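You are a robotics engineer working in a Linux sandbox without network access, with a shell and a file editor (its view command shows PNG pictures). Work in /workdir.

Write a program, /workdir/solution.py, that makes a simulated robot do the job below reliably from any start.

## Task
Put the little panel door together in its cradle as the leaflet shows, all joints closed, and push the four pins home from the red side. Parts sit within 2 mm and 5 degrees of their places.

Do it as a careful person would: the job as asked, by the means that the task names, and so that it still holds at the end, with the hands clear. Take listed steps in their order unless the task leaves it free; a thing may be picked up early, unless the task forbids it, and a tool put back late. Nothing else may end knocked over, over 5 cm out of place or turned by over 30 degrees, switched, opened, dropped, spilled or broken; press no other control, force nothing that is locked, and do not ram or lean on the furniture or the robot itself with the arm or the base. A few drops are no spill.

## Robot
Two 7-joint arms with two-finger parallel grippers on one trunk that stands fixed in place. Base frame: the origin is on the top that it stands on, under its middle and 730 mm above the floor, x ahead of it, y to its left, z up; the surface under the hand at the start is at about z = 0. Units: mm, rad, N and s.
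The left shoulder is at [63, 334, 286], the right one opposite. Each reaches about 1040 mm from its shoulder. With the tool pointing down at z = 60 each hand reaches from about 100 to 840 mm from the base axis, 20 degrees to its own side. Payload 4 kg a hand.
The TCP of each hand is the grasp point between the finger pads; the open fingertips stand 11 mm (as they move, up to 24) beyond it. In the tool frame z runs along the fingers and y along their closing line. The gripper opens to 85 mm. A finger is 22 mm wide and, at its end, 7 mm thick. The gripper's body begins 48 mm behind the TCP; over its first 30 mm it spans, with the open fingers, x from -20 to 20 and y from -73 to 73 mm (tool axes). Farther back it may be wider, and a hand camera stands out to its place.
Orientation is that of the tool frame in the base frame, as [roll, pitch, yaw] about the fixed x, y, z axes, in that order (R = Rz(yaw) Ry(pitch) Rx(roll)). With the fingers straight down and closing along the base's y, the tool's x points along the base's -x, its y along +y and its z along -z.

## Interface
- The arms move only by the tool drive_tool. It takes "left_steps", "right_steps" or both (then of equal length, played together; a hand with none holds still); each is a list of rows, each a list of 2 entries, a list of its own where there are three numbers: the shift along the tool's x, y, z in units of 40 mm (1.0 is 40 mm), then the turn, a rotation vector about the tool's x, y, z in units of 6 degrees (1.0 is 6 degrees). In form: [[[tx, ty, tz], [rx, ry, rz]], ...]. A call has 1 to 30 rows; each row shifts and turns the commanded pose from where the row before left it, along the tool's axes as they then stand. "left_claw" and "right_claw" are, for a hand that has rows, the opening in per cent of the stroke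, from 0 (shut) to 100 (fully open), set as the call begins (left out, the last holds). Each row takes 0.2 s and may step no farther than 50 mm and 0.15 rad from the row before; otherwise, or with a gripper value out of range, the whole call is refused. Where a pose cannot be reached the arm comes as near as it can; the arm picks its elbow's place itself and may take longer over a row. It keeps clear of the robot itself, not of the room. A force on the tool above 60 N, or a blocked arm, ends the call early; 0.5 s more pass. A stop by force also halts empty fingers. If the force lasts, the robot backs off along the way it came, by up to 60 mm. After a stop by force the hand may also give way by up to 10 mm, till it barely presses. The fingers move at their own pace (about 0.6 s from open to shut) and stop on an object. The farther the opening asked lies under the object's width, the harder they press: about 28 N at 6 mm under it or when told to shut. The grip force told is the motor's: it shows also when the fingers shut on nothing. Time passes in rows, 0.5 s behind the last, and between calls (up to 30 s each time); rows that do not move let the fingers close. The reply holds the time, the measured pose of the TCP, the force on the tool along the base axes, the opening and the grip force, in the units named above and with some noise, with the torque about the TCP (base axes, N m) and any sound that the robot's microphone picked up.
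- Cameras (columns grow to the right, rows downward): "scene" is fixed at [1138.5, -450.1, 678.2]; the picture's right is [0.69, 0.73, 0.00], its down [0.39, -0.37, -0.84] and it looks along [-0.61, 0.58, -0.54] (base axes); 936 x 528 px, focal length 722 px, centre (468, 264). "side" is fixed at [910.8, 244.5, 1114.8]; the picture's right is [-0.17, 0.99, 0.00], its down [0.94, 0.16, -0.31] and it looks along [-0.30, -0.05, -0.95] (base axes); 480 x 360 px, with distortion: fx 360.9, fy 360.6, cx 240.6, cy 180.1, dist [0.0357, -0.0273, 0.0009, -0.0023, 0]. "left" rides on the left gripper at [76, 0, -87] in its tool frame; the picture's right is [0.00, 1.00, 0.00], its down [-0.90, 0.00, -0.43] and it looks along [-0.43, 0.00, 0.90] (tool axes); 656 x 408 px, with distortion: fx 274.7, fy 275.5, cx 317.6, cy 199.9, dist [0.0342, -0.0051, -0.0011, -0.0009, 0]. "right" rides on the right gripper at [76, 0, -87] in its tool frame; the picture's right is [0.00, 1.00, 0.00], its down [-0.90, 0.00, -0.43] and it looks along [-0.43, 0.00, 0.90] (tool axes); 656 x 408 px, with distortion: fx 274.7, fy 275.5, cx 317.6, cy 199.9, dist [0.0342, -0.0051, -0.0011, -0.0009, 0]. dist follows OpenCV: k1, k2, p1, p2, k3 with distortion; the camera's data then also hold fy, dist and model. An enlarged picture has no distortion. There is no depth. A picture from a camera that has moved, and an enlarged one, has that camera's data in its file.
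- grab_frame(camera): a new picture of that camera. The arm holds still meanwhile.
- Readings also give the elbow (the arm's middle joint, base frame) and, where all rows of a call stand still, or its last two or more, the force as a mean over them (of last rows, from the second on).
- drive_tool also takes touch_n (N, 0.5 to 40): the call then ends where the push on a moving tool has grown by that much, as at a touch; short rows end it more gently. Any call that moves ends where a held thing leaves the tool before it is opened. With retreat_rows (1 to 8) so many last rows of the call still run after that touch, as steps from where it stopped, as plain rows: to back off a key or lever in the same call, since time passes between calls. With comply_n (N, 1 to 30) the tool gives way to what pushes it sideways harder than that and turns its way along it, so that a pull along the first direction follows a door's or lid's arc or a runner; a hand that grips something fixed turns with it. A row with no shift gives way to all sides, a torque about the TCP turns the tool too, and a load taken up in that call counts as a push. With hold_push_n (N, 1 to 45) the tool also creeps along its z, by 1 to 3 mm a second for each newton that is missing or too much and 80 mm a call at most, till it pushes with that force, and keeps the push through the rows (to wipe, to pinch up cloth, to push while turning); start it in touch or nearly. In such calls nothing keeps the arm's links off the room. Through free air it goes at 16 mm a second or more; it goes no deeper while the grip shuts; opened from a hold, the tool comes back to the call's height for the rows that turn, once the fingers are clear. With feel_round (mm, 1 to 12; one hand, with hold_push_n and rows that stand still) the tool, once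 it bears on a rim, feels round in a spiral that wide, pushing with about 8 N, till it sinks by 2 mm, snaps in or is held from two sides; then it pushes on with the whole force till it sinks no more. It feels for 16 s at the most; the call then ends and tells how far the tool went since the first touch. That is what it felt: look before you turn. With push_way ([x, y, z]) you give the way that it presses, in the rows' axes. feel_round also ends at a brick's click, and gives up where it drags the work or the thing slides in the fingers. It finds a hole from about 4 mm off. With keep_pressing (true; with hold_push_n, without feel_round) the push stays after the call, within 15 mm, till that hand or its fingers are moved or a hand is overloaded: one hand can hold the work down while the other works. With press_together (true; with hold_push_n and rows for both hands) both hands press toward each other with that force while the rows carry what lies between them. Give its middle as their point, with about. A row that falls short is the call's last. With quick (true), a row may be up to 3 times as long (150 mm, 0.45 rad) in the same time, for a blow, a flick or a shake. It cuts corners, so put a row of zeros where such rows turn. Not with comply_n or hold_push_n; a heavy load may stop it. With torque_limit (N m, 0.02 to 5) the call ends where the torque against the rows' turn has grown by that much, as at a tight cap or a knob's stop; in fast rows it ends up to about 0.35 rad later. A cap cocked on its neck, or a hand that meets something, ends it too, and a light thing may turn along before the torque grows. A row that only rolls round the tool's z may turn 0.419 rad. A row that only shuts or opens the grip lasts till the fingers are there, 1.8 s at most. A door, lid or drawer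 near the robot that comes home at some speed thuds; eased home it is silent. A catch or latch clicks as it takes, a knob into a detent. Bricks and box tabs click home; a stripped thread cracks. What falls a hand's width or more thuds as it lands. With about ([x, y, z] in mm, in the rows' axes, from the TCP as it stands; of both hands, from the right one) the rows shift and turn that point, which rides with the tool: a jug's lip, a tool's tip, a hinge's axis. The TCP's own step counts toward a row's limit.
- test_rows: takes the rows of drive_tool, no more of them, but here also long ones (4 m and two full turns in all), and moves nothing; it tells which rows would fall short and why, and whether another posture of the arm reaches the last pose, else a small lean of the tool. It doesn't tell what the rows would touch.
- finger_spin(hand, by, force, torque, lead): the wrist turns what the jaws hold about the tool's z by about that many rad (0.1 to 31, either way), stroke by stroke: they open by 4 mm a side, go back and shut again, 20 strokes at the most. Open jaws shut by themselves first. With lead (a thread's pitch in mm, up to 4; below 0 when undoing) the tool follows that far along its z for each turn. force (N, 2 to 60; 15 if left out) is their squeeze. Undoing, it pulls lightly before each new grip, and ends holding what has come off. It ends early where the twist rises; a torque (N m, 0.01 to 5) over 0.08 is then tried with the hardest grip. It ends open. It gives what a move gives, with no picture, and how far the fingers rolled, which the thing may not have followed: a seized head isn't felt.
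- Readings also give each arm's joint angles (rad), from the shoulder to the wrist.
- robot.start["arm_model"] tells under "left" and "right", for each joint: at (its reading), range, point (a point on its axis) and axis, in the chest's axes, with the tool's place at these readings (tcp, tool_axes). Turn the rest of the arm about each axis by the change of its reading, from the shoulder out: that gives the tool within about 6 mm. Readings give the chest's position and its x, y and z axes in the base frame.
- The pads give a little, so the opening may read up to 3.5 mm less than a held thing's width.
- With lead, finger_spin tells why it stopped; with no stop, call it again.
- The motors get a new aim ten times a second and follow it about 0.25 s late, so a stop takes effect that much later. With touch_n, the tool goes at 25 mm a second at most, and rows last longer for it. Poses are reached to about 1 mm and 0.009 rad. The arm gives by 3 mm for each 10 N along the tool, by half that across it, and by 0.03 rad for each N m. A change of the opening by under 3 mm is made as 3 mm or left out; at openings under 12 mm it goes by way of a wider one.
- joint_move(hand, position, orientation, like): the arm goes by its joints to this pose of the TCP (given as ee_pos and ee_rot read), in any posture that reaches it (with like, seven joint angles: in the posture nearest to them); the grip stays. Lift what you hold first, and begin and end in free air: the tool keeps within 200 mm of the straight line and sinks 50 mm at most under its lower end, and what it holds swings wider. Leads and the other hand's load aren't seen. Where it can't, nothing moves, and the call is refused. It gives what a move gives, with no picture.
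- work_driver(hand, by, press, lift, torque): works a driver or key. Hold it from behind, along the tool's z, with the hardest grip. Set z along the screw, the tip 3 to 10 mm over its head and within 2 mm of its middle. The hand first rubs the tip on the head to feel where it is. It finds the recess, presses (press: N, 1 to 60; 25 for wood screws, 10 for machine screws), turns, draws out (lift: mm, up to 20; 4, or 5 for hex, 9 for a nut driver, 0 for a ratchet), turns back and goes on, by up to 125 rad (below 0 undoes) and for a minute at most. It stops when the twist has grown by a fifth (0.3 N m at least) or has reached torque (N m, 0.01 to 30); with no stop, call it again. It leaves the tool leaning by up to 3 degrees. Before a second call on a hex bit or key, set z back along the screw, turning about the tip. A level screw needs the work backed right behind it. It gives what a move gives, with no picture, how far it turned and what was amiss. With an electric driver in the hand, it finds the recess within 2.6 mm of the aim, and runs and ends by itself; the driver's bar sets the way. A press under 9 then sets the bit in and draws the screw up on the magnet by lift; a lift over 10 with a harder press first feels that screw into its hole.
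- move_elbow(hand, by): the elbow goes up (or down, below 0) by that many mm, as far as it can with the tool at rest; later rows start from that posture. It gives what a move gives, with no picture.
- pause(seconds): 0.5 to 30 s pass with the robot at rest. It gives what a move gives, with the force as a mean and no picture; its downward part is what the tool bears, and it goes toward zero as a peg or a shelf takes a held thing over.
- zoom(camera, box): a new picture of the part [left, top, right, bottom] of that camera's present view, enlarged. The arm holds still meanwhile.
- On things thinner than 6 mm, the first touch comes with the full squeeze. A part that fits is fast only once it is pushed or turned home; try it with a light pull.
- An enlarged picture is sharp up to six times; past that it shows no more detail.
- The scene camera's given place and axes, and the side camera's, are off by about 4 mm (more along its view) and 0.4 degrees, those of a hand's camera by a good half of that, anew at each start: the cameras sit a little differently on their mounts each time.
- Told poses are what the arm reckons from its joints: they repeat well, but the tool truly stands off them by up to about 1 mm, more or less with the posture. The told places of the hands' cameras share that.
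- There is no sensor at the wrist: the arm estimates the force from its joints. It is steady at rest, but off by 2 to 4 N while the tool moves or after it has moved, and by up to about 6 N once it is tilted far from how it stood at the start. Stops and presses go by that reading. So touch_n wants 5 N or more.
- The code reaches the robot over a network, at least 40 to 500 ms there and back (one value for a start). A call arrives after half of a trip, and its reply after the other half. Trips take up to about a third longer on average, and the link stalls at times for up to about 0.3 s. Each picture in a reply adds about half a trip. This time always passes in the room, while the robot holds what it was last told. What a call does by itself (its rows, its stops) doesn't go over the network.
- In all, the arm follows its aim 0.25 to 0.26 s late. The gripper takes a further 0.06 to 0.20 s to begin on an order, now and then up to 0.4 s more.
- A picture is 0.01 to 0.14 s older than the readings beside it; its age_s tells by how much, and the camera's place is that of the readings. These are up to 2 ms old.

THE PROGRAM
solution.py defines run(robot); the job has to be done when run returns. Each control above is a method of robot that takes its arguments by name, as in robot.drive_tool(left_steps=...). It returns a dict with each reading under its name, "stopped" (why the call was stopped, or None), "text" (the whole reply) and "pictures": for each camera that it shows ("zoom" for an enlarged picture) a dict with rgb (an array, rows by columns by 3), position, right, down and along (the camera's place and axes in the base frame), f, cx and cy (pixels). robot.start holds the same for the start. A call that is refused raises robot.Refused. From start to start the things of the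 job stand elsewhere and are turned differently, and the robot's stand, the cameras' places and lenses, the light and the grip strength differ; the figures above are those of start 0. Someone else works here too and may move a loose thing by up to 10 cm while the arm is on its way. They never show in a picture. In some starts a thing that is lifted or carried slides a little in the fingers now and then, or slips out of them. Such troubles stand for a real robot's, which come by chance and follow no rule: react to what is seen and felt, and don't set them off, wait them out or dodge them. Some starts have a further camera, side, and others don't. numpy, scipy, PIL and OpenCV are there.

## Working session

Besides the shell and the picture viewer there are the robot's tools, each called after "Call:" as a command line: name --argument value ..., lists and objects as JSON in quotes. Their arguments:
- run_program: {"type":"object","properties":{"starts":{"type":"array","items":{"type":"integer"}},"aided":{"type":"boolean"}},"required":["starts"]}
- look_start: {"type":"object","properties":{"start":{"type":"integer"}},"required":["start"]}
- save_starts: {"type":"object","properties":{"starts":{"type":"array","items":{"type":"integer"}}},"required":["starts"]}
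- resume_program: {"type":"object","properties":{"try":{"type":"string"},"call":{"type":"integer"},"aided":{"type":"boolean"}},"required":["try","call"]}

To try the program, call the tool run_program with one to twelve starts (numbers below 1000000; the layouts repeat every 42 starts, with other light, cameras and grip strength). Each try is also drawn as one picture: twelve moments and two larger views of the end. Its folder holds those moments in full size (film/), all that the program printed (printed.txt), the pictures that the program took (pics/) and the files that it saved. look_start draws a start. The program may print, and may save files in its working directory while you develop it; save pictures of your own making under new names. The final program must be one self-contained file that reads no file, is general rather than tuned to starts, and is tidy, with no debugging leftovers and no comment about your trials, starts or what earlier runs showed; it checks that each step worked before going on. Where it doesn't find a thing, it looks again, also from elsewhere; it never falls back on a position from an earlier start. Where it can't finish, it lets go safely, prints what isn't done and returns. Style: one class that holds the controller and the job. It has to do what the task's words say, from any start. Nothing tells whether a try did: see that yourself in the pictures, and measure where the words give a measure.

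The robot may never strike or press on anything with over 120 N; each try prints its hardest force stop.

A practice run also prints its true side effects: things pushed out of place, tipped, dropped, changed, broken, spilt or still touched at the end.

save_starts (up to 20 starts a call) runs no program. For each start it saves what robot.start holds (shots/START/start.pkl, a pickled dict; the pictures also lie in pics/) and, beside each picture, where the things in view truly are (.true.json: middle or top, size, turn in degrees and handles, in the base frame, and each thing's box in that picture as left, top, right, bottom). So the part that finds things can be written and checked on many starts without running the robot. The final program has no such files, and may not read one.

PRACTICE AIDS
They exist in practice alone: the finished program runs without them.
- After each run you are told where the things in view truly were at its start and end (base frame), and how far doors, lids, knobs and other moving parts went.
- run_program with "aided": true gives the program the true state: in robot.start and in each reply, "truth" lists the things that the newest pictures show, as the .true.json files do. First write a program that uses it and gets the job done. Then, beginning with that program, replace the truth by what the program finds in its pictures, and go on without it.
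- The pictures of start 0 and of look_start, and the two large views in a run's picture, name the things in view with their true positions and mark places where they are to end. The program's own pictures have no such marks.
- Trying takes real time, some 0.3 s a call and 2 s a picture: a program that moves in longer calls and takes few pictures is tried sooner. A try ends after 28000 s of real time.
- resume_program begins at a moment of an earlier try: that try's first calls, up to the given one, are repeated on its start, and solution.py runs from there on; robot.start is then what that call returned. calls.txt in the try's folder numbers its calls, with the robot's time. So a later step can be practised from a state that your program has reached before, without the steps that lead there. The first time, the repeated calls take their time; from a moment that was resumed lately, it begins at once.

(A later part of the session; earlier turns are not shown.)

```bash
cd /workdir && cat dev/d_find.py; cat dev/ld.py dev/p1.py dev/lg.sh dev/sm.sh; ls runs | tail -20
```

```text
# ---------------------------------------------------------------- finding things

@cached
def colour_maps(view):
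    """For each colour, how well each pixel agrees with it, from -1 to 1."""
    light, warm, yellow = np.moveaxis(tones(view, 1.0), -1, 0)
    agree, table = np.zeros((7,) + light.shape, np.float32), np.percentile(warm, 60)
    agree[OAK] = np.minimum((yellow - 0.13) / 0.06, (warm - 0.3) / 0.1)
    agree[OAK] = np.where(view.rgb[..., 1] > 215, np.maximum(agree[OAK], (yellow - 0.02) / 0.06), agree[OAK])
    agree[BEECH] = np.minimum((yellow - 0.02) / 0.08, (warm - 0.2) / 0.15)
    agree[GREY] = (table - 0.2 - warm) / 0.1
    agree[PAPER] = np.minimum((table - 0.08 - warm) / 0.1, (light - np.median(light) + 0.3) / 0.2)
    agree[RED] = np.minimum((-0.2 - yellow) / 0.08, (-0.25 * warm - yellow) / 0.08)
    agree[WALNUT] = np.minimum((0.05 - yellow) / 0.06, (warm - 0.2) / 0.15)
    return np.tanh(agree)


@cached
def edge_maps(view, blur):
    """For each of twelve directions, how much nearer each pixel is to such an edge than those round it."""
    image = tones(view, 0.8) * np.float32([1, 0.7, 0.7])
    gx, gy = cv2.Sobel(image, -1, 1, 0) / 4, cv2.Sobel(image, -1, 0, 1) / 4
    xx, xy, yy = (gx * gx).sum(-1), (gx * gy).sum(-1), (gy * gy).sum(-1)
    angle, strength = 0.5 * np.arctan2(2 * xy, xx - yy), np.sqrt(np.hypot(2 * xy, xx - yy))
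    ridge = cv2.Canny(*(np.int16(1000 * strength * f(angle)) for f in (np.cos, np.sin)), 30, 50, L2gradient=True) > 0
    sure = ridge * strength ** 2 / (strength ** 2 + 0.09 ** 2)
    maps = []
    for k in range(12):
        edges = np.float32(sure * np.exp(-(wrap(2 * angle - k * np.pi / 6) / 0.5) ** 2))
        near = np.minimum(cv2.GaussianBlur(edges, (0, 0), blur) * 2.5 * blur, 1)
        maps.append(np.float16(near - cv2.blur(near, (31, 31))))
    return np.array(maps)


def on_edges(view, uv, run, blur=1.5):
    direction = np.rint(np.arctan2(run[..., 1], run[..., 0]) * 12 / np.pi + 6).astype(int) % 12
    return edge_maps(view, blur)[(direction, *pixels(view, uv))] * in_frame(view, uv)


@cached
def segments(view):
    """The straight edges of a view, as the pixels at their ends, the longest first."""
    image, detector = tones(view, 0.5), cv2.createLineSegmentDetector(quant=1.5)
    found = [detector.detect(np.uint8(np.clip(128 + (image - np.median(image, (0, 1))) @ mix, 0, 255)))[0]
             for mix in ((80, 0, 0), (0, 110, 110))]
    ends = np.concatenate([np.zeros((0, 1, 4))] + [f for f in found if f is not None]).reshape(-1, 2, 2)
    length = np.linalg.norm(ends[:, 1] - ends[:, 0], axis=1)
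    return ends[np.argsort(-length)[:(length > 16).sum()]]


def segments_beside(view, colour, most):
    """The longest straight edges that have this colour on one side."""
    ends = segments(view)
    run = ends[:, 1] - ends[:, 0]
    along = ends[:, :1] + np.linspace(0.1, 0.9, 7)[:, None] * run[:, None]
    side = 3 * unit(run)[:, None, ::-1] * (-1, 1)
    agree = [colour_maps(view)[colour][pixels(view, along + s * side)].mean(1) for s in (-1, 1)]
    return ends[np.maximum(*agree) > -0.05][:most]


def rough_scores(form, poses, views, count=70, blur=1.5):
    """How well the pictures bear out a thing of this shape at each pose, whatever may hide it."""
    rng = np.random.default_rng(0)
    odds = form.span * form.convex
    k = rng.choice(len(odds), min(count, np.count_nonzero(odds)), replace=False, p=odds / odds.sum())
    s = slice(0, count // 2)
    score, poses = np.zeros(len(poses)), poses.astype(np.float32)
    for view, first in product(views, range(0, len(poses), 4000)):
        M = inverse(view.T) @ poses[first:first + 4000]
        eye = inverse(M)[:, :3, 3]

        def pixel(points):
            p = apply(M, points)
            return view.f * p[..., :2] / np.maximum(p[..., 2:], 1) + view.centre

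        def facing(normals, points):
            return eye @ normals.T > (normals * points).sum(1)

        uv, spots = pixel(form.points[k]), pixel(form.spots[s])
        shown = facing(form.normals[k, 0], form.points[k]) | facing(form.normals[k, 1], form.points[k])
        edges = shown * on_edges(view, uv, pixel(form.points[k] + form.along[k]) - uv, blur)
        agree = colour_maps(view)[(form.spot_colours[s], *pixels(view, spots))] * in_frame(view, spots)
        score[first:first + 4000] += edges.mean(1) + 0.4 * (agree * facing(form.spot_normals[s], form.spots[s])).mean(1)
    return score / len(views)


def colour_support(part, views, screens):
    """How well the part's faces have their colours in the pictures, from -1 to 1."""
    form, agree = part.shape, [np.zeros(1)]
    for view in views:
        toward = unit(apply(inverse(part.T), view.T[:3, 3]) - form.spots)
        keep = in_sight(view, part, form.spots, screens, (toward * form.spot_normals).sum(1) > 0.25)
        uv = project(view, apply(part.T, form.spots[keep]))[0]
        agree.append(colour_maps(view)[(form.spot_colours[keep], *pixels(view, uv))])
    return np.concatenate(agree).mean()


def distinct(form, poses, scores, most, gap):
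    """The best poses that lie at least gap mm from each better one."""
    poses = poses[np.argsort(-scores)[:3000]]
    tips = form.boxes[:, :3, 3].mean(0) + np.diag(np.abs(form.corners).max(0))
    marks = np.stack([apply(poses @ same, tips) for same in form.same], 1)
    left, chosen = np.arange(len(poses)), []
    while len(left) and len(chosen) < most:
        chosen.append(left[0])
        left = left[np.linalg.norm(marks[left] - marks[left[0], 0], axis=-1).max(-1).min(-1) > gap]
    return poses[chosen]


STANDING = (3, 3, 0.4), (0.1, 0.1, 1.2)
LANDMARK_EDGES = {"cradle": (RED, [((0, -45, 40), X, 130), ((0, -65, 40), X, 130)]),
                  "leaflet": (PAPER, [((0, -96, 1), X, 210), ((0, 55, 263), X, 210)])}
LANDMARK_EDGES["rail board"] = LANDMARK_EDGES["stile board"] = (
    GREY, [((s * 125, 0, 9), Y, 155) for s in (-1, 1)] + [((0, s * 155, 9), X, 125) for s in (-1, 1)])


def find_standing(kind, views, known):
    """A thing that stands on the table: its best pose with one of its level edges on an edge in a picture."""
    colour, edges = LANDMARK_EDGES[kind]
    poses = [np.zeros((0, 4, 4))]
    for view, (middle, way, half) in product(views, edges):
        look = rays(view, segments_beside(view, colour, 60))
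        ends = view.T[:3, 3] + look * (middle[2] - view.T[2, 3]) / np.minimum(look[..., 2:], -1e-3)
        for a, b in ends:
            slack = half - np.linalg.norm(b - a) / 2
            if -10 < slack < 0.7 * half and np.linalg.norm(a) < 1300:
                yaw = np.arctan2(*(b - a)[1::-1]) - np.arctan2(way[1], way[0]) + np.array([[0], [np.pi]])
                R, shift = axis_turn(Z, yaw), np.arange(-slack - 10, slack + 11, 8)[:, None]
                poses.append(pose(R, (a + b) / 2 + shift * unit(b - a) - R @ middle).reshape(-1, 4, 4))
    poses, form, screens = np.concatenate(poses), SHAPES[kind], boxes_of(known)
    best = Record(score=-np.inf)
    poses = distinct(form, poses, rough_scores(form, poses, views, 90, 2.5), 10, 25)
    for T in [*poses, *poses[:3] @ pose(turn(np.pi * Z))]:
        found = thing(kind, T)
        fit([found], views, screens, freedom((8, 8, 0.4), (0.1, 0.1, 2)), (4, 3, 2))
        share, amount = edge_support([found], views, screens, 2.5)
        found.share, found.amount, found.colour = share, amount, colour_support(found, views, screens)
        found.score = (share - 0.4 + 0.3 * found.colour) * np.sqrt(amount)
        if found.score > best.score and clearance(boxes_of([found]), screens) > -6:
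            best = found
    return best


def lines_in_space(views, centre, radius, screens, most):
    """Straight edges of oak things round centre, matched between views, as the points at their ends."""
    looks = [rays(view, segments_beside(view, OAK, 140)) for view in views]
    lines = [np.zeros((0, 2, 3))]
    for (one, a), (other, b) in combinations(zip(views, looks), 2):
        eye, base = one.T[:3, 3], other.T[:3, 3] - one.T[:3, 3]
        normals, own = unit(np.cross(b[:, 0], b[:, 1])), unit(np.cross(a[:, 0], a[:, 1]))
        i, j = np.nonzero(np.abs(own @ normals.T) < np.cos(7 * DEG))
        rate = np.einsum("nkc,nc->nk", a[i], normals[j])
        ends = eye + a[i] * ((normals[j] @ base)[:, None] / np.where(np.abs(rate) < 1e-6, 1e-6, rate))[..., None]
        run = b[j, 1] - b[j, 0]
        at = np.einsum("nkc,nc->nk", unit(ends - eye - base) - b[j, :1], run) / (run ** 2).sum(1)[:, None]
        overlap = np.minimum(at.max(1), 1) - np.maximum(at.min(1), 0)
        length = np.linalg.norm(ends[:, 1] - ends[:, 0], axis=1)
        lines.append(ends[(overlap > 0.6 * np.minimum(np.ptp(at, axis=1), 1)) & (length > 28) & (length < 285)
                          & (ends[..., 2].min(1) > -4) & (ends[..., 2].max(1) < 260)
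                          & (np.linalg.norm(ends.mean(1) - centre, axis=1) < radius)])
    lines = np.concatenate(lines)
    points = lines[:, :1] + np.linspace(0.05, 0.95, 9)[:, None] * (lines[:, 1:] - lines[:, :1])
    taken = inside(box_planes(grown(screens, 2.0)), points.reshape(-1, 3)).reshape(-1, 9).mean(1)
    lines, points = lines[taken < 0.6], points[taken < 0.6]
    length, score = np.linalg.norm(lines[:, 1] - lines[:, 0], axis=1), np.zeros(len(lines))
    for view in views:
        uv = project(view, points)[0]
        score += np.maximum(on_edges(view, uv, uv[:, -1:] - uv[:, :1], 1.0).mean(1), 0) ** 2
    left, chosen = np.argsort(-score * np.minimum(length, 110) ** 0.3), []
    while len(left) and len(chosen) < most:
        a, b = lines[left[0]]
        chosen.append(left[0])
        left = left[np.linalg.norm(np.cross(lines[left] - a, unit(b - a)), axis=-1).max(1) > 3.5]
    return lines[chosen]


def poses_on_lines(kind, lines, views):
    """Poses of a rail or stile that put one of its long edges on one of the lines."""
    form, half = SHAPES[kind], 135 if kind == "stile" else RAIL_BODY
    lying = pose(frame(X, Y)) if kind == "stile" else pose()
    slack = half - np.linalg.norm(lines[:, 1] - lines[:, 0], axis=1) / 2
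    lines, slack = lines[slack > -8], np.maximum(slack[slack > -8], 0) + 3
    way = unit(lines[:, 1] - lines[:, 0])
    rolls = pose(axis_turn(Z, np.arange(24) * 15 * DEG))
    corners = np.concatenate([rolls @ pose(p=(18, side, 0)) @ inverse(lying) for side in (-9, 9)])
    poses = pose(frame(way, Z + 1e-3 * X), lines.mean(1))[:, None] @ corners
    score = rough_scores(form, poses.reshape(-1, 4, 4), views, 40).reshape(len(lines), -1)
    poses = np.take_along_axis(poses, np.argsort(-score)[:, :4, None, None], 1)
    poses = np.concatenate([np.zeros((0, 4, 4, 4))] + [shifted(T, np.arange(-s, s, 4)[:, None, None] * w)
                                                      for T, s, w in zip(poses, slack, way)]).reshape(-1, 4, 4)
    return poses[apply(poses, form.corners)[..., 2].min(1) > -7]


def variants(part):
    """What the part might also be, as far as its outer size tells."""
    if part.kind == "stile":
        return [thing("stile", part.T @ pose(turn(angle * X))) for angle in (0, np.pi)]
    return [thing("centre rail", part.T)] + [thing("end rail", part.T @ pose(turn(angle * Z))) for angle in (0, np.pi)]


def judge(part, views, screens, within=1.2):
    """Scores a part that has been fitted: the edges that it explains, less those that it lacks."""
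    part.share, part.amount = edge_support([part], views, screens, within)
    part.colour = colour_support(part, views, screens)
    part.score = (part.share - 0.42 + 0.25 * min(part.colour - 0.4, 0.1)) * part.amount
    return part.score


def loose(part, shift, reach):
    """The freedom to shift by that much and to turn till the part's far points have moved by reach."""
    size = np.abs(part.shape.corners).max(0)
    return freedom(shift, np.minimum(reach / DEG / np.hypot(size[[1, 2, 0]], size[[2, 0, 1]]), 8), part.T[:3, :3])


def best_variant(part, views, screens):
    """Makes the part the variant that fits best."""
    options = variants(part)
    for option in options:
        fit([option], views, screens, loose(option, 1.5, 1.5), (1.5, 1.0))
        judge(option, views, screens)
    vars(part).update(vars(max(options, key=lambda option: option.score)))


def tone_step(part, view, screens, inner, outer, normal):
    """How much the inner points of a face differ in tone from the outer ones beside them, and how well that shows.

    inner is (n, 3), outer is (n, k, 3), both in the part's frame.
    """
    points = np.concatenate([inner[:, None], outer], 1)
    flat = points.reshape(-1, 3)
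    shown = np.zeros(len(flat), bool)
    shown[in_sight(view, part, flat + 0.3 * normal, screens, ~shown)] = True
    shown = shown.reshape(len(inner), -1).all(1)
    facing = unit(apply(inverse(part.T), view.T[:3, 3]) - inner.mean(0)) @ normal
    if facing < 0.2 or shown.mean() < 0.25:
        return 0.0, 0.0
    uv, depth = project(view, apply(part.T, points[shown].reshape(-1, 3)))
    tone = tones(view, 0.6)[pixels(view, uv)].reshape(shown.sum(), -1, 3)
    step = np.linalg.norm(np.median(tone[:, 1:] - tone[:, :1], axis=0), axis=-1).min()
    return step, np.clip(6 * facing * view.f / depth.mean() - 2, 0, 5) / 5 * min(2 * shown.mean(), 1)


def groove_sign(part, views, screens, face, along):
    """The evidence for a groove in the face with this middle, from points at these offsets along it."""
    inner = face + along + np.linspace(-1.5, 1.5, 3)[np.arange(len(along)) % 3, None] * Y
    steps = [tone_step(part, view, screens, inner, (face + along)[:, None] + (5.6 * Y, -5.6 * Y), unit(face))
             for view in views]
    return sum(sure * np.clip((step - 0.13) / 0.07, -1, 1) for step, sure in steps)


def hole_sign(part, views, screens):
    """The evidence for holes in a rail's tenons."""
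    sign = 0.0
    for view, side, end in product(views, (1, -1), (1, -1)):
        hole = np.array((0, 2.8 * side, 71 * end))
        step, sure = tone_step(part, view, screens, circle(hole, 1.6, Y, 8),
                               circle(hole, 0.5, Y, 8)[:, None] + (7 * X, -7 * X), side * Y)
        sign += 0.5 * sure * np.clip((step - 0.2) / 0.1, -1, 1)
    return sign


def identify(part, views, screens):
    """The variant of a stile or rail that its grooves and holes point to, and by how much it leads."""
    if part.kind == "stile":
        along = np.r_[-100:-18:6, 20:101:6][:, None] * X
        signs = [groove_sign(part, views, screens, s * 18 * Z, along) for s in (1, -1)]
        pattern = [(1, -1), (-1, 1)]
    else:
        signs = [groove_sign(part, views, screens, s * 18 * X, np.r_[-52:53:4][:, None] * Z) for s in (1, -1)]
        signs.append(hole_sign(part, views, screens))
        pattern = [(1, 1, -1), (1, -1, 1), (-1, 1, 1)]
    odds = np.array(pattern) @ np.tanh(np.array(signs) / 2)
    return variants(part)[odds.argmax()], np.diff(np.sort(odds))[-1]


def find_bars(kind, count, views, known, centre, radius):
    """Up to count rails or stiles, lying any way, that are not among the known things."""
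    found, form = [], SHAPES[kind]
    for _ in range(count + 1):
        screens = np.concatenate([ROOM[:1], boxes_of(known + found)])
        poses = poses_on_lines(kind, lines_in_space(views, centre, radius, screens[1:], 70), views)
        poses = poses[clearance(placed(poses, form.boxes), screens, 1) > -7]
        tried = [thing(kind, T) for T in distinct(form, poses, rough_scores(form, poses, views), 16, 12)]
        for part in tried:
            fit([part], views, screens, loose(part, 3, 3), (2, 1.3))
            judge(part, views, screens)
        before = len(found)
        for part in sorted(tried, key=lambda part: -part.score):
            screens = np.concatenate([ROOM[:1], boxes_of(known + found)])
            if len(found) == count or part.share < 0.42 or clearance(boxes_of([part]), screens) < -6:
                continue
            for shift in (5, 2):
                fit([part], views, screens, loose(part, shift, shift), (2, 1.3))
                best_variant(part, views, screens)
            if (part.share > (0.55 if len(found) == before else 0.68) and part.share + 0.4 * part.colour > 0.72
                    and part.amount > 50 and clearance(boxes_of([part]), screens) > -3.5):
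                found.append(part)
        if len(found) in (before, count):
            break
    return found


@cached
def red_spots(view):
    """The middles and areas, in pixels, of the view's red patches."""
    light, warm, yellow = np.moveaxis(tones(view, 1.0), -1, 0)
    red = (warm - yellow) / 2
    mask = np.uint8((yellow < np.median(yellow) - 0.25) & (red > 0.4) & (yellow < -0.4 * red))
    _, _, stats, middles = cv2.connectedComponentsWithStats(cv2.morphologyEx(mask, cv2.MORPH_OPEN, np.ones((3, 3))))
    return middles[1:], stats[1:, cv2.CC_STAT_AREA]


def find_pins(count, views, known):
    """Up to count pins, lying or standing, that are not among the known things."""
    form, heads = SHAPES["pin"], [np.zeros((0, 3))]
    for view, height in product(views, (7.5, 16.5, 38, 47)):
        middles, areas = red_spots(view)
        look = rays(view, middles)
        far = (height - view.T[2, 3]) / np.minimum(look[:, 2], -1e-3)
        size = areas * (far / view.f) ** 2 * np.abs(look @ view.T[:3, 2]) ** 3
        heads.append((view.T[:3, 3] + look * far[:, None])[(size > 70) & (size < 1100) & (far < 800)])
    heads, found = np.concatenate(heads), []
    fixed = np.concatenate([ROOM[1:], boxes_of(known)])
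    heads = heads[~inside(box_planes(grown(fixed, 2)), heads)]
    votes = np.zeros(len(heads))
    for view in views:
        uv = project(view, heads)[0]
        votes += (colour_maps(view)[RED][pixels(view, uv)] + 0.5) * in_frame(view, uv)
    heads = heads[np.argsort(-votes)[:min(60, (votes > 0.5).sum())]]
    yaw = np.arange(24) * 15 * DEG
    turns = np.concatenate([frame(turn(yaw[:, None] * Z) @ (np.cos(tip) * X + np.sin(tip) * Z), Z) for tip in (0, 0.3)]
                           + [[np.eye(3), turn(np.pi * X)]])
    poses = (pose(turns, heads[:, None]) @ pose(p=(0, 0, -12))).reshape(-1, 4, 4)
    for _ in range(count + 2):
        screens = np.concatenate([ROOM[:1], boxes_of(known + found)])
        poses = poses[clearance(placed(poses, form.boxes), screens, 1) > -5]
        if len(found) == count or not len(poses):
            break
        scores = rough_scores(form, poses, views, 60)
        near = np.linalg.norm(apply(poses, [12 * Z])[:, 0] - apply(poses[scores.argmax()], 12 * Z), axis=1) < 14
        tried = []
        for i in np.nonzero(near)[0][np.argsort(-scores[near])]:
            if len(tried) < 5 and all(poses[i, :3, 2] @ other.T[:3, 2] < 0.9 for other in tried):
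                tried.append(thing("pin", poses[i]))
        for part, shift in product(tried, (3, 1.5)):
            fit([part], views, screens, loose(part, shift, shift), (2, 1.3))
            judge(part, views, screens)
        best, poses = max(tried, key=lambda part: part.score), poses[~near]
        if best.share > 0.45 and best.colour > 0.1 and clearance(boxes_of([best]), screens) > -3.5:
            found.append(best)
    return found


def find_panels(board, views, known):
    """The panels in the board's stands that are not among the known things."""
    found, screens = [], boxes_of(known)
    for at in PANEL_STANDS:
        panel = thing("panel", board.T @ pose(p=at) @ PANEL_IN_STAND)
        if clearance(boxes_of([panel]), boxes_of([t for t in known if t.kind == "panel"])) > 0:
            fit([panel], views, screens, freedom(1, (2, 1, 1), panel.T[:3, :3]))
            judge(panel, views, screens)
            log("panel", panel.share, panel.amount, panel.colour)
            if panel.share > 0.35 and panel.amount > 30:
                found.append(panel)
    return found
import sys, pickle
sys.path.insert(0, '/workdir')
from solution import *
import solution
def load(p): return pickle.load(open(p, 'rb'))
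solution.log=lambda *a: print(*map(solution._fmt,a)); log=solution.log
def job_at(path,start=None):
    import re
    s=int(re.search(r'start(\d+)',path)[1]); ck=load(path)
    j=DoorJob(Record(start=load(f'/workdir/shots/{s%42 if start is None else start}/start.pkl')))
    steps=j.steps
    vars(j).update(ck)
    for t in j.things: t.shape=SHAPES[t.kind]
    return j
def show(legs):
    return [(l.hand,l.part.kind,l.put.place and l.put.place.name,np.array(l.terms),l.width,l.take.tool[:3,2],l.put.tool[:3,2]) for l in legs or []]
import sys,pickle,time; sys.path.insert(0,'/workdir')
from solution import *
import solution; solution.log=lambda *a: print(*map(solution._fmt,a)); log=solution.log
def offline(s):
    j=DoorJob(Record(start=pickle.load(open(f'/workdir/shots/{s}/start.pkl','rb'))))
    j.things=[thing(k,T) for w in('rail','stile') for k,T in pickle.load(open(f'/workdir/dev/found_{w}_{s}.pkl','rb'))]
    j.cradle=j.things[0]; j.boards=[t for t in j.things if 'board' in t.kind]; j.unknown_height=45; return j
def tilt(T): return '%.0f'%(np.arccos(np.clip(-T[2,2],-1,1))/DEG)
if __name__=='__main__':
  for s in map(int,sys.argv[1:]):
    j=offline(s); print('start',s)
    for step in j.steps:
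        while places:=[p for p in step if not p.part]:
            t0=time.time(); parts=j.loose_parts()
            if places[0].kind.endswith('rail') and parts:
                rails=[t for t in parts if t.kind.endswith('rail')]
                if not any(t.kind==p.kind for t in rails for p in places) and rails: rails[0].kind=places[0].kind; rails[0].shape=SHAPES[places[0].kind]
            legs=j.plan(places)
            if not legs:
                place=places[0]; part=next((t for t in parts if t.kind==place.kind),None) or thing(place.kind,pose()); log('  NONE',place.name,part.T[:3,3])
                if not among(part,j.things): j.things.append(part)
            else:
                part,place=legs[-1].part,legs[-1].put.place
                log('  ',place.name,*[x for p in legs for x in('|',p.hand[0],np.array(p.terms),'w%d'%p.width,tilt(p.take.tool),tilt(p.put.tool),'ALOFT'*p.put.aloft)],'%.0fs'%(time.time()-t0))
            part.T=j.stop_at(place).T; place.part=part
#!/bin/bash
d=$(ls -d /workdir/runs/*_start$1 | tail -1); echo $d; cut -c1-${3:-220} $d/log.txt | grep -Ev "${2:-^XXX}"
#!/bin/bash
# summary of a batch: sm.sh RUNNUMBER
for d in /workdir/runs/$1_start*; do echo "== $(basename $d) $(tail -1 $d/printed.txt | cut -c1-150)"; grep -E "${2:-FAILED|SLIPPED|RETRY|TRUTH-OFF|STOPPED|gone|search|door found|END}" $d/log.txt | cut -c1-${3:-230} | head -${4:-14}; done
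009_start11
009_start12
009_start14
009_start16
009_start22
009_start6
009_start7
009_start8
010_start3
011_start3
012_start3
013_start3
014_start0
014_start1
014_start14
014_start2
014_start22
014_start6
014_start7
014_start9
```

View /workdir/start0/pics/000_scene.png

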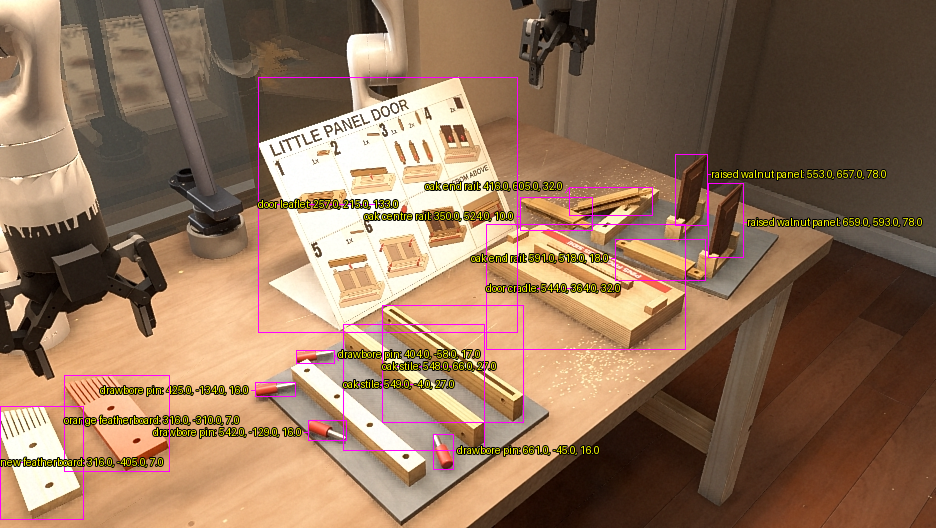

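```bash
cd /workdir && awk '$1>=358 && $1<=440' runs/014_start0/log.txt | grep -Ev "scene|TRUTH-OFF|CHECKP" | cut -c1-170 | head -60; echo; grep -n "upper pin" runs/014_start9/log.txt | cut -c1-120; awk '/PLAN first upper/{f=1} f' runs/014_start9/log.txt | grep -E "advance|misfit|RESULT|RETRY" | cut -c1-250 | head -50
```

```text
358   part [-0.1 0.7 0.1][0.3 0.7 -1.5] ((0.88 49.17) (0.82 5.56))
358 RESULT second lower pin 0.87 0.75 st[-1,0,57]/0 st[0,1,211]/180 pi[-118,-10,63]/92 pi[116,-11,63]/92 ra[116,0,134]/180 ra[0,1,134]/180 ra[-117,1,134]/180 pa[57,1,134]
358 PLAN first upper pin ((left second upper pin [0.3 0.7 0.4] 15 [-0.0 0.0 -1.0] [0.3 -0.0 -1.0])) 0.80 656.30
363 hover pin [-1.1 -2.5 -0.2][-0.3 -0.1 0.8] 0.85 86.77 0.67
369     advance True 1.38 [1.7 -0.6 2.1] 38.30
370 closed [-0.7 -0.3 -0.8][-0.2 -0.0 0.4] 14.90 [1.8 -0.7 2.3]
375   door [0.7 -0.3 0.9][0.1 -0.1 -0.0] (0.80 361.02)
376   part [1.0 0.4 1.0][-1.1 0.0 -0.3] ((0.87 52.72) (0.82 31.96))
376   room 7.73
377     advance True 0.78 [1.5 1.1 0.2] 14.90
378   door [-0.2 0.6 0.4][0.3 -0.1 0.2] (0.73 506.01)
379   part [-0.1 -0.3 0.7][-0.5 0.0 -0.1] ((0.82 48.40) (0.61 6.00))
383     advance True 1.62 [1.1 1.2 0.0] 14.90
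384   door [0.2 -0.0 -0.1][0.1 0.0 -0.1] (0.55 568.60)
385   part [0.1 0.4 -0.5][-0.0 0.0 -0.0] ((0.94 36.23) (0.00 0.00))
385   misfit 14.00 2.62
386     advance True 0.97 [0.8 1.2 -0.2] 14.90
387     advance True 0.32 [0.9 1.7 -0.4] 14.90
388   door [-0.2 -0.0 0.7][0.1 0.2 0.1] (0.59 599.25)
389   part [0.1 -0.2 0.7][-0.7 0.0 0.0] ((0.77 18.19) (0.44 7.32))
389   misfit -3.50 2.59
389 RETRY second upper pin
392     advance True 0.91 [0.0 -1.3 -7.7] 14.90
393   door [0.0 0.0 0.0][0.0 0.0 0.0] (0.34 504.00)
394 FAILED pin
394 PLAN first upper pin ((left first upper pin [0.0 0.0 1.0] 15 [0.3 0.1 -1.0] [0.0 0.1 -1.0])) 0.80 720.90
396   door [0.0 0.0 0.0][0.0 0.0 0.0] (0.08 198.11)
397 STOPPED drive_tool stopped in row 4 (left hand): the held thing left the tool; the commanded pose is now the measured one
404 door found [[ -0.98  -0.18   0.   732.95]
404 FAILED pin
404 SLIPPED pin [489.7 285.7 393.5] 0.00 , 0.3, 2.2]
406 search left [489.7 285.7 0.0] Counter({'pin': 1})
417 found pin [649.2 -15.3 36.9] 0.55 33.02 0.33
417 PLAN first upper pin ((left second upper pin [1.0 0.3 2.9] 15 [-0.1 -0.6 -0.8] [0.5 0.2 -0.8])) 0.80 766.60
420 hover pin [4.9 -9.8 0.4][-1.0 -1.9 1.8] 0.62 88.71 0.30
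426     advance True 0.87 [0.0 0.3 2.0] 38.00
427 closed [-0.5 -0.3 -0.9][-0.2 0.1 0.0] 0.00 [0.1 0.4 2.3]
429 FAILED pin
429 PLAN first upper pin ((left second upper pin [1.0 0.6 2.9] 15 [0.2 -0.1 -1.0] [0.5 0.2 -0.8])) 0.80 795.80
433 hover pin [-1.9 -14.3 -0.1][2.9 5.4 -1.5] 0.62 89.48 0.46
439     advance True 1.22 [0.3 -0.1 0.9] 38.00
440 closed [-0.8 -0.7 -0.9][-0.2 -0.0 0.3] 0.00 [0.4 -0.2 1.0]

329:383 PLAN first upper pin ((right first upper pin [0.3 0.7 0.4] 15 [-0.0 0.0 -1.0] [-0.0 0.0 -1.0])) 0.80 636.20
364:414 RESULT first upper pin 0.84 4.67 st[1,0,57]/0 st[1,-1,211]/180 pi[118,-11,63]/92 pi[-117,-17,204]/93 pi[-117,-12
368:417 RESULT first upper pin 0.83 4.71 st[1,0,57]/0 st[1,0,211]/180 pi[118,-11,63]/92 pi[-117,-16,204]/93 pi[-116,-12,
370:417 CHECKPOINT first upper pin 679.10
371:417 PLAN first upper pin ((right second upper pin [0.1 0.0 0.4] 15 [-0.0 1.0 0.1] [-0.0 1.0 0.0])) 0.80 679.10
403:447 RESULT second upper pin 0.87 0.36 st[1,0,57]/0 st[0,1,211]/180 pi[118,-10,63]/92 pi[117,-9,205]/92 pi[-117,-12,6
404:447 CHECKPOINT first upper pin 719.70
405:447 PLAN first upper pin ((right first upper pin [0.3 1.0 0.4] 15 [-0.1 0.1 -1.0] [0.3 0.0 -1.0])) 0.80 719.70
437:478 RESULT first upper pin 0.83 0.56 st[1,0,57]/0 st[1,0,211]/180 pi[118,-11,63]/92 pi[117,-11,205]/92 pi[-117,-12,2
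438:478 CHECKPOINT first upper pin 760.10
450:490 RESULT first upper pin 0.88 0.49 st[1,0,57]/0 st[1,0,211]/180 pi[118,-11,63]/92 pi[118,-11,205]/92 pi[-117,-12,2
454:493 RESULT second upper pin 0.89 0.49 st[1,0,57]/0 st[1,0,211]/180 pi[118,-11,63]/92 pi[117,-11,205]/92 pi[-117,-12,
392     advance True 1.24 [-0.6 0.8 1.3] 38.40
398     advance True 0.56 [0.6 1.6 0.1] 14.80
404     advance True 0.53 [0.1 0.1 -0.5] 14.80
406   misfit 14.00 1.52
407     advance True 1.03 [-1.4 0.1 0.3] 14.80
408     advance True 0.45 [-0.2 -2.3 -1.5] 14.80
410   misfit -3.50 1.63
414 RESULT first upper pin 0.84 4.67 st[1,0,57]/0 st[1,-1,211]/180 pi[118,-11,63]/92 pi[-117,-17,204]/93 pi[-117,-12,63]/92 ra[-117,-1,134]/0 ra[1,-1,134]/0 ra[118,0,134]/180 pa[59,0,134]/0 pa[-59,0,134]/0
417 RESULT first upper pin 0.83 4.71 st[1,0,57]/0 st[1,0,211]/180 pi[118,-11,63]/92 pi[-117,-16,204]/93 pi[-116,-12,63]/92 ra[-117,-1,134]/0 ra[1,0,134]/0 ra[118,1,134]/180 pa[59,1,134]/0 pa[-59,1,134]/0
425     advance True 0.68 [-1.4 -0.2 -1.2] 38.40
431     advance True 0.51 [0.6 -1.1 0.0] 14.80
437     advance True 1.25 [-0.6 -0.3 0.6] 14.80
439   misfit 14.00 1.26
440     advance True 0.48 [-0.2 -0.6 1.4] 14.80
441     advance True 0.65 [-1.2 0.0 1.8] 14.80
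443   misfit -3.50 0.52
447 RESULT second upper pin 0.87 0.36 st[1,0,57]/0 st[0,1,211]/180 pi[118,-10,63]/92 pi[117,-9,205]/92 pi[-117,-12,63]/92 ra[-117,-1,134]/0 ra[1,1,134]/0 ra[118,1,134]/180 pa[59,1,134]/0 pa[-59,1,134]/0
456     advance True 0.25 [-2.6 1.7 0.2] 38.40
462     advance True 0.44 [0.0 2.5 0.3] 14.80
468     advance True 0.10 [-1.2 1.4 0.4] 14.80
470   misfit 14.00 0.17
471     advance True 0.19 [-1.6 2.1 0.8] 14.80
472     advance True 0.49 [-1.6 1.7 1.3] 14.80
474   misfit -3.50 0.33
478 RESULT first upper pin 0.83 0.56 st[1,0,57]/0 st[1,0,211]/180 pi[118,-11,63]/92 pi[117,-11,205]/92 pi[-117,-12,205]/92 pi[-117,-12,63]/92 ra[-117,0,134]/0 ra[1,0,134]/0 ra[118,0,134]/180 pa[59,0,134]/0 pa[-59,0,134]/0
484 RESULT first lower pin 0.85 0.80 st[1,0,57]/0 st[1,0,211]/180 pi[118,-11,63]/92 pi[118,-11,205]/92 pi[-116,-12,205]/92 pi[-116,-12,63]/92 ra[-117,0,134]/0 ra[1,0,134]/0 ra[118,0,134]/180 pa[59,0,134]/0 pa[-59,0,134]/0
487 RESULT second lower pin 0.88 0.65 st[1,0,57]/0 st[1,0,211]/180 pi[118,-11,63]/92 pi[117,-11,205]/92 pi[-117,-12,205]/92 pi[-117,-12,63]/92 ra[-117,0,134]/0 ra[1,0,134]/0 ra[118,0,134]/180 pa[59,0,134]/0 pa[-59,0,134]/0
490 RESULT first upper pin 0.88 0.49 st[1,0,57]/0 st[1,0,211]/180 pi[118,-11,63]/92 pi[118,-11,205]/92 pi[-117,-12,205]/92 pi[-117,-12,63]/92 ra[-117,0,134]/0 ra[1,0,134]/0 ra[118,0,134]/180 pa[59,0,134]/0 pa[-59,0,134]/0
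493 RESULT second upper pin 0.89 0.49 st[1,0,57]/0 st[1,0,211]/180 pi[118,-11,63]/92 pi[117,-11,205]/92 pi[-117,-12,205]/92 pi[-117,-12,63]/92 ra[-117,0,134]/0 ra[1,0,134]/0 ra[118,0,134]/180 pa[59,0,134]/0 pa[-59,0,134]/0
```

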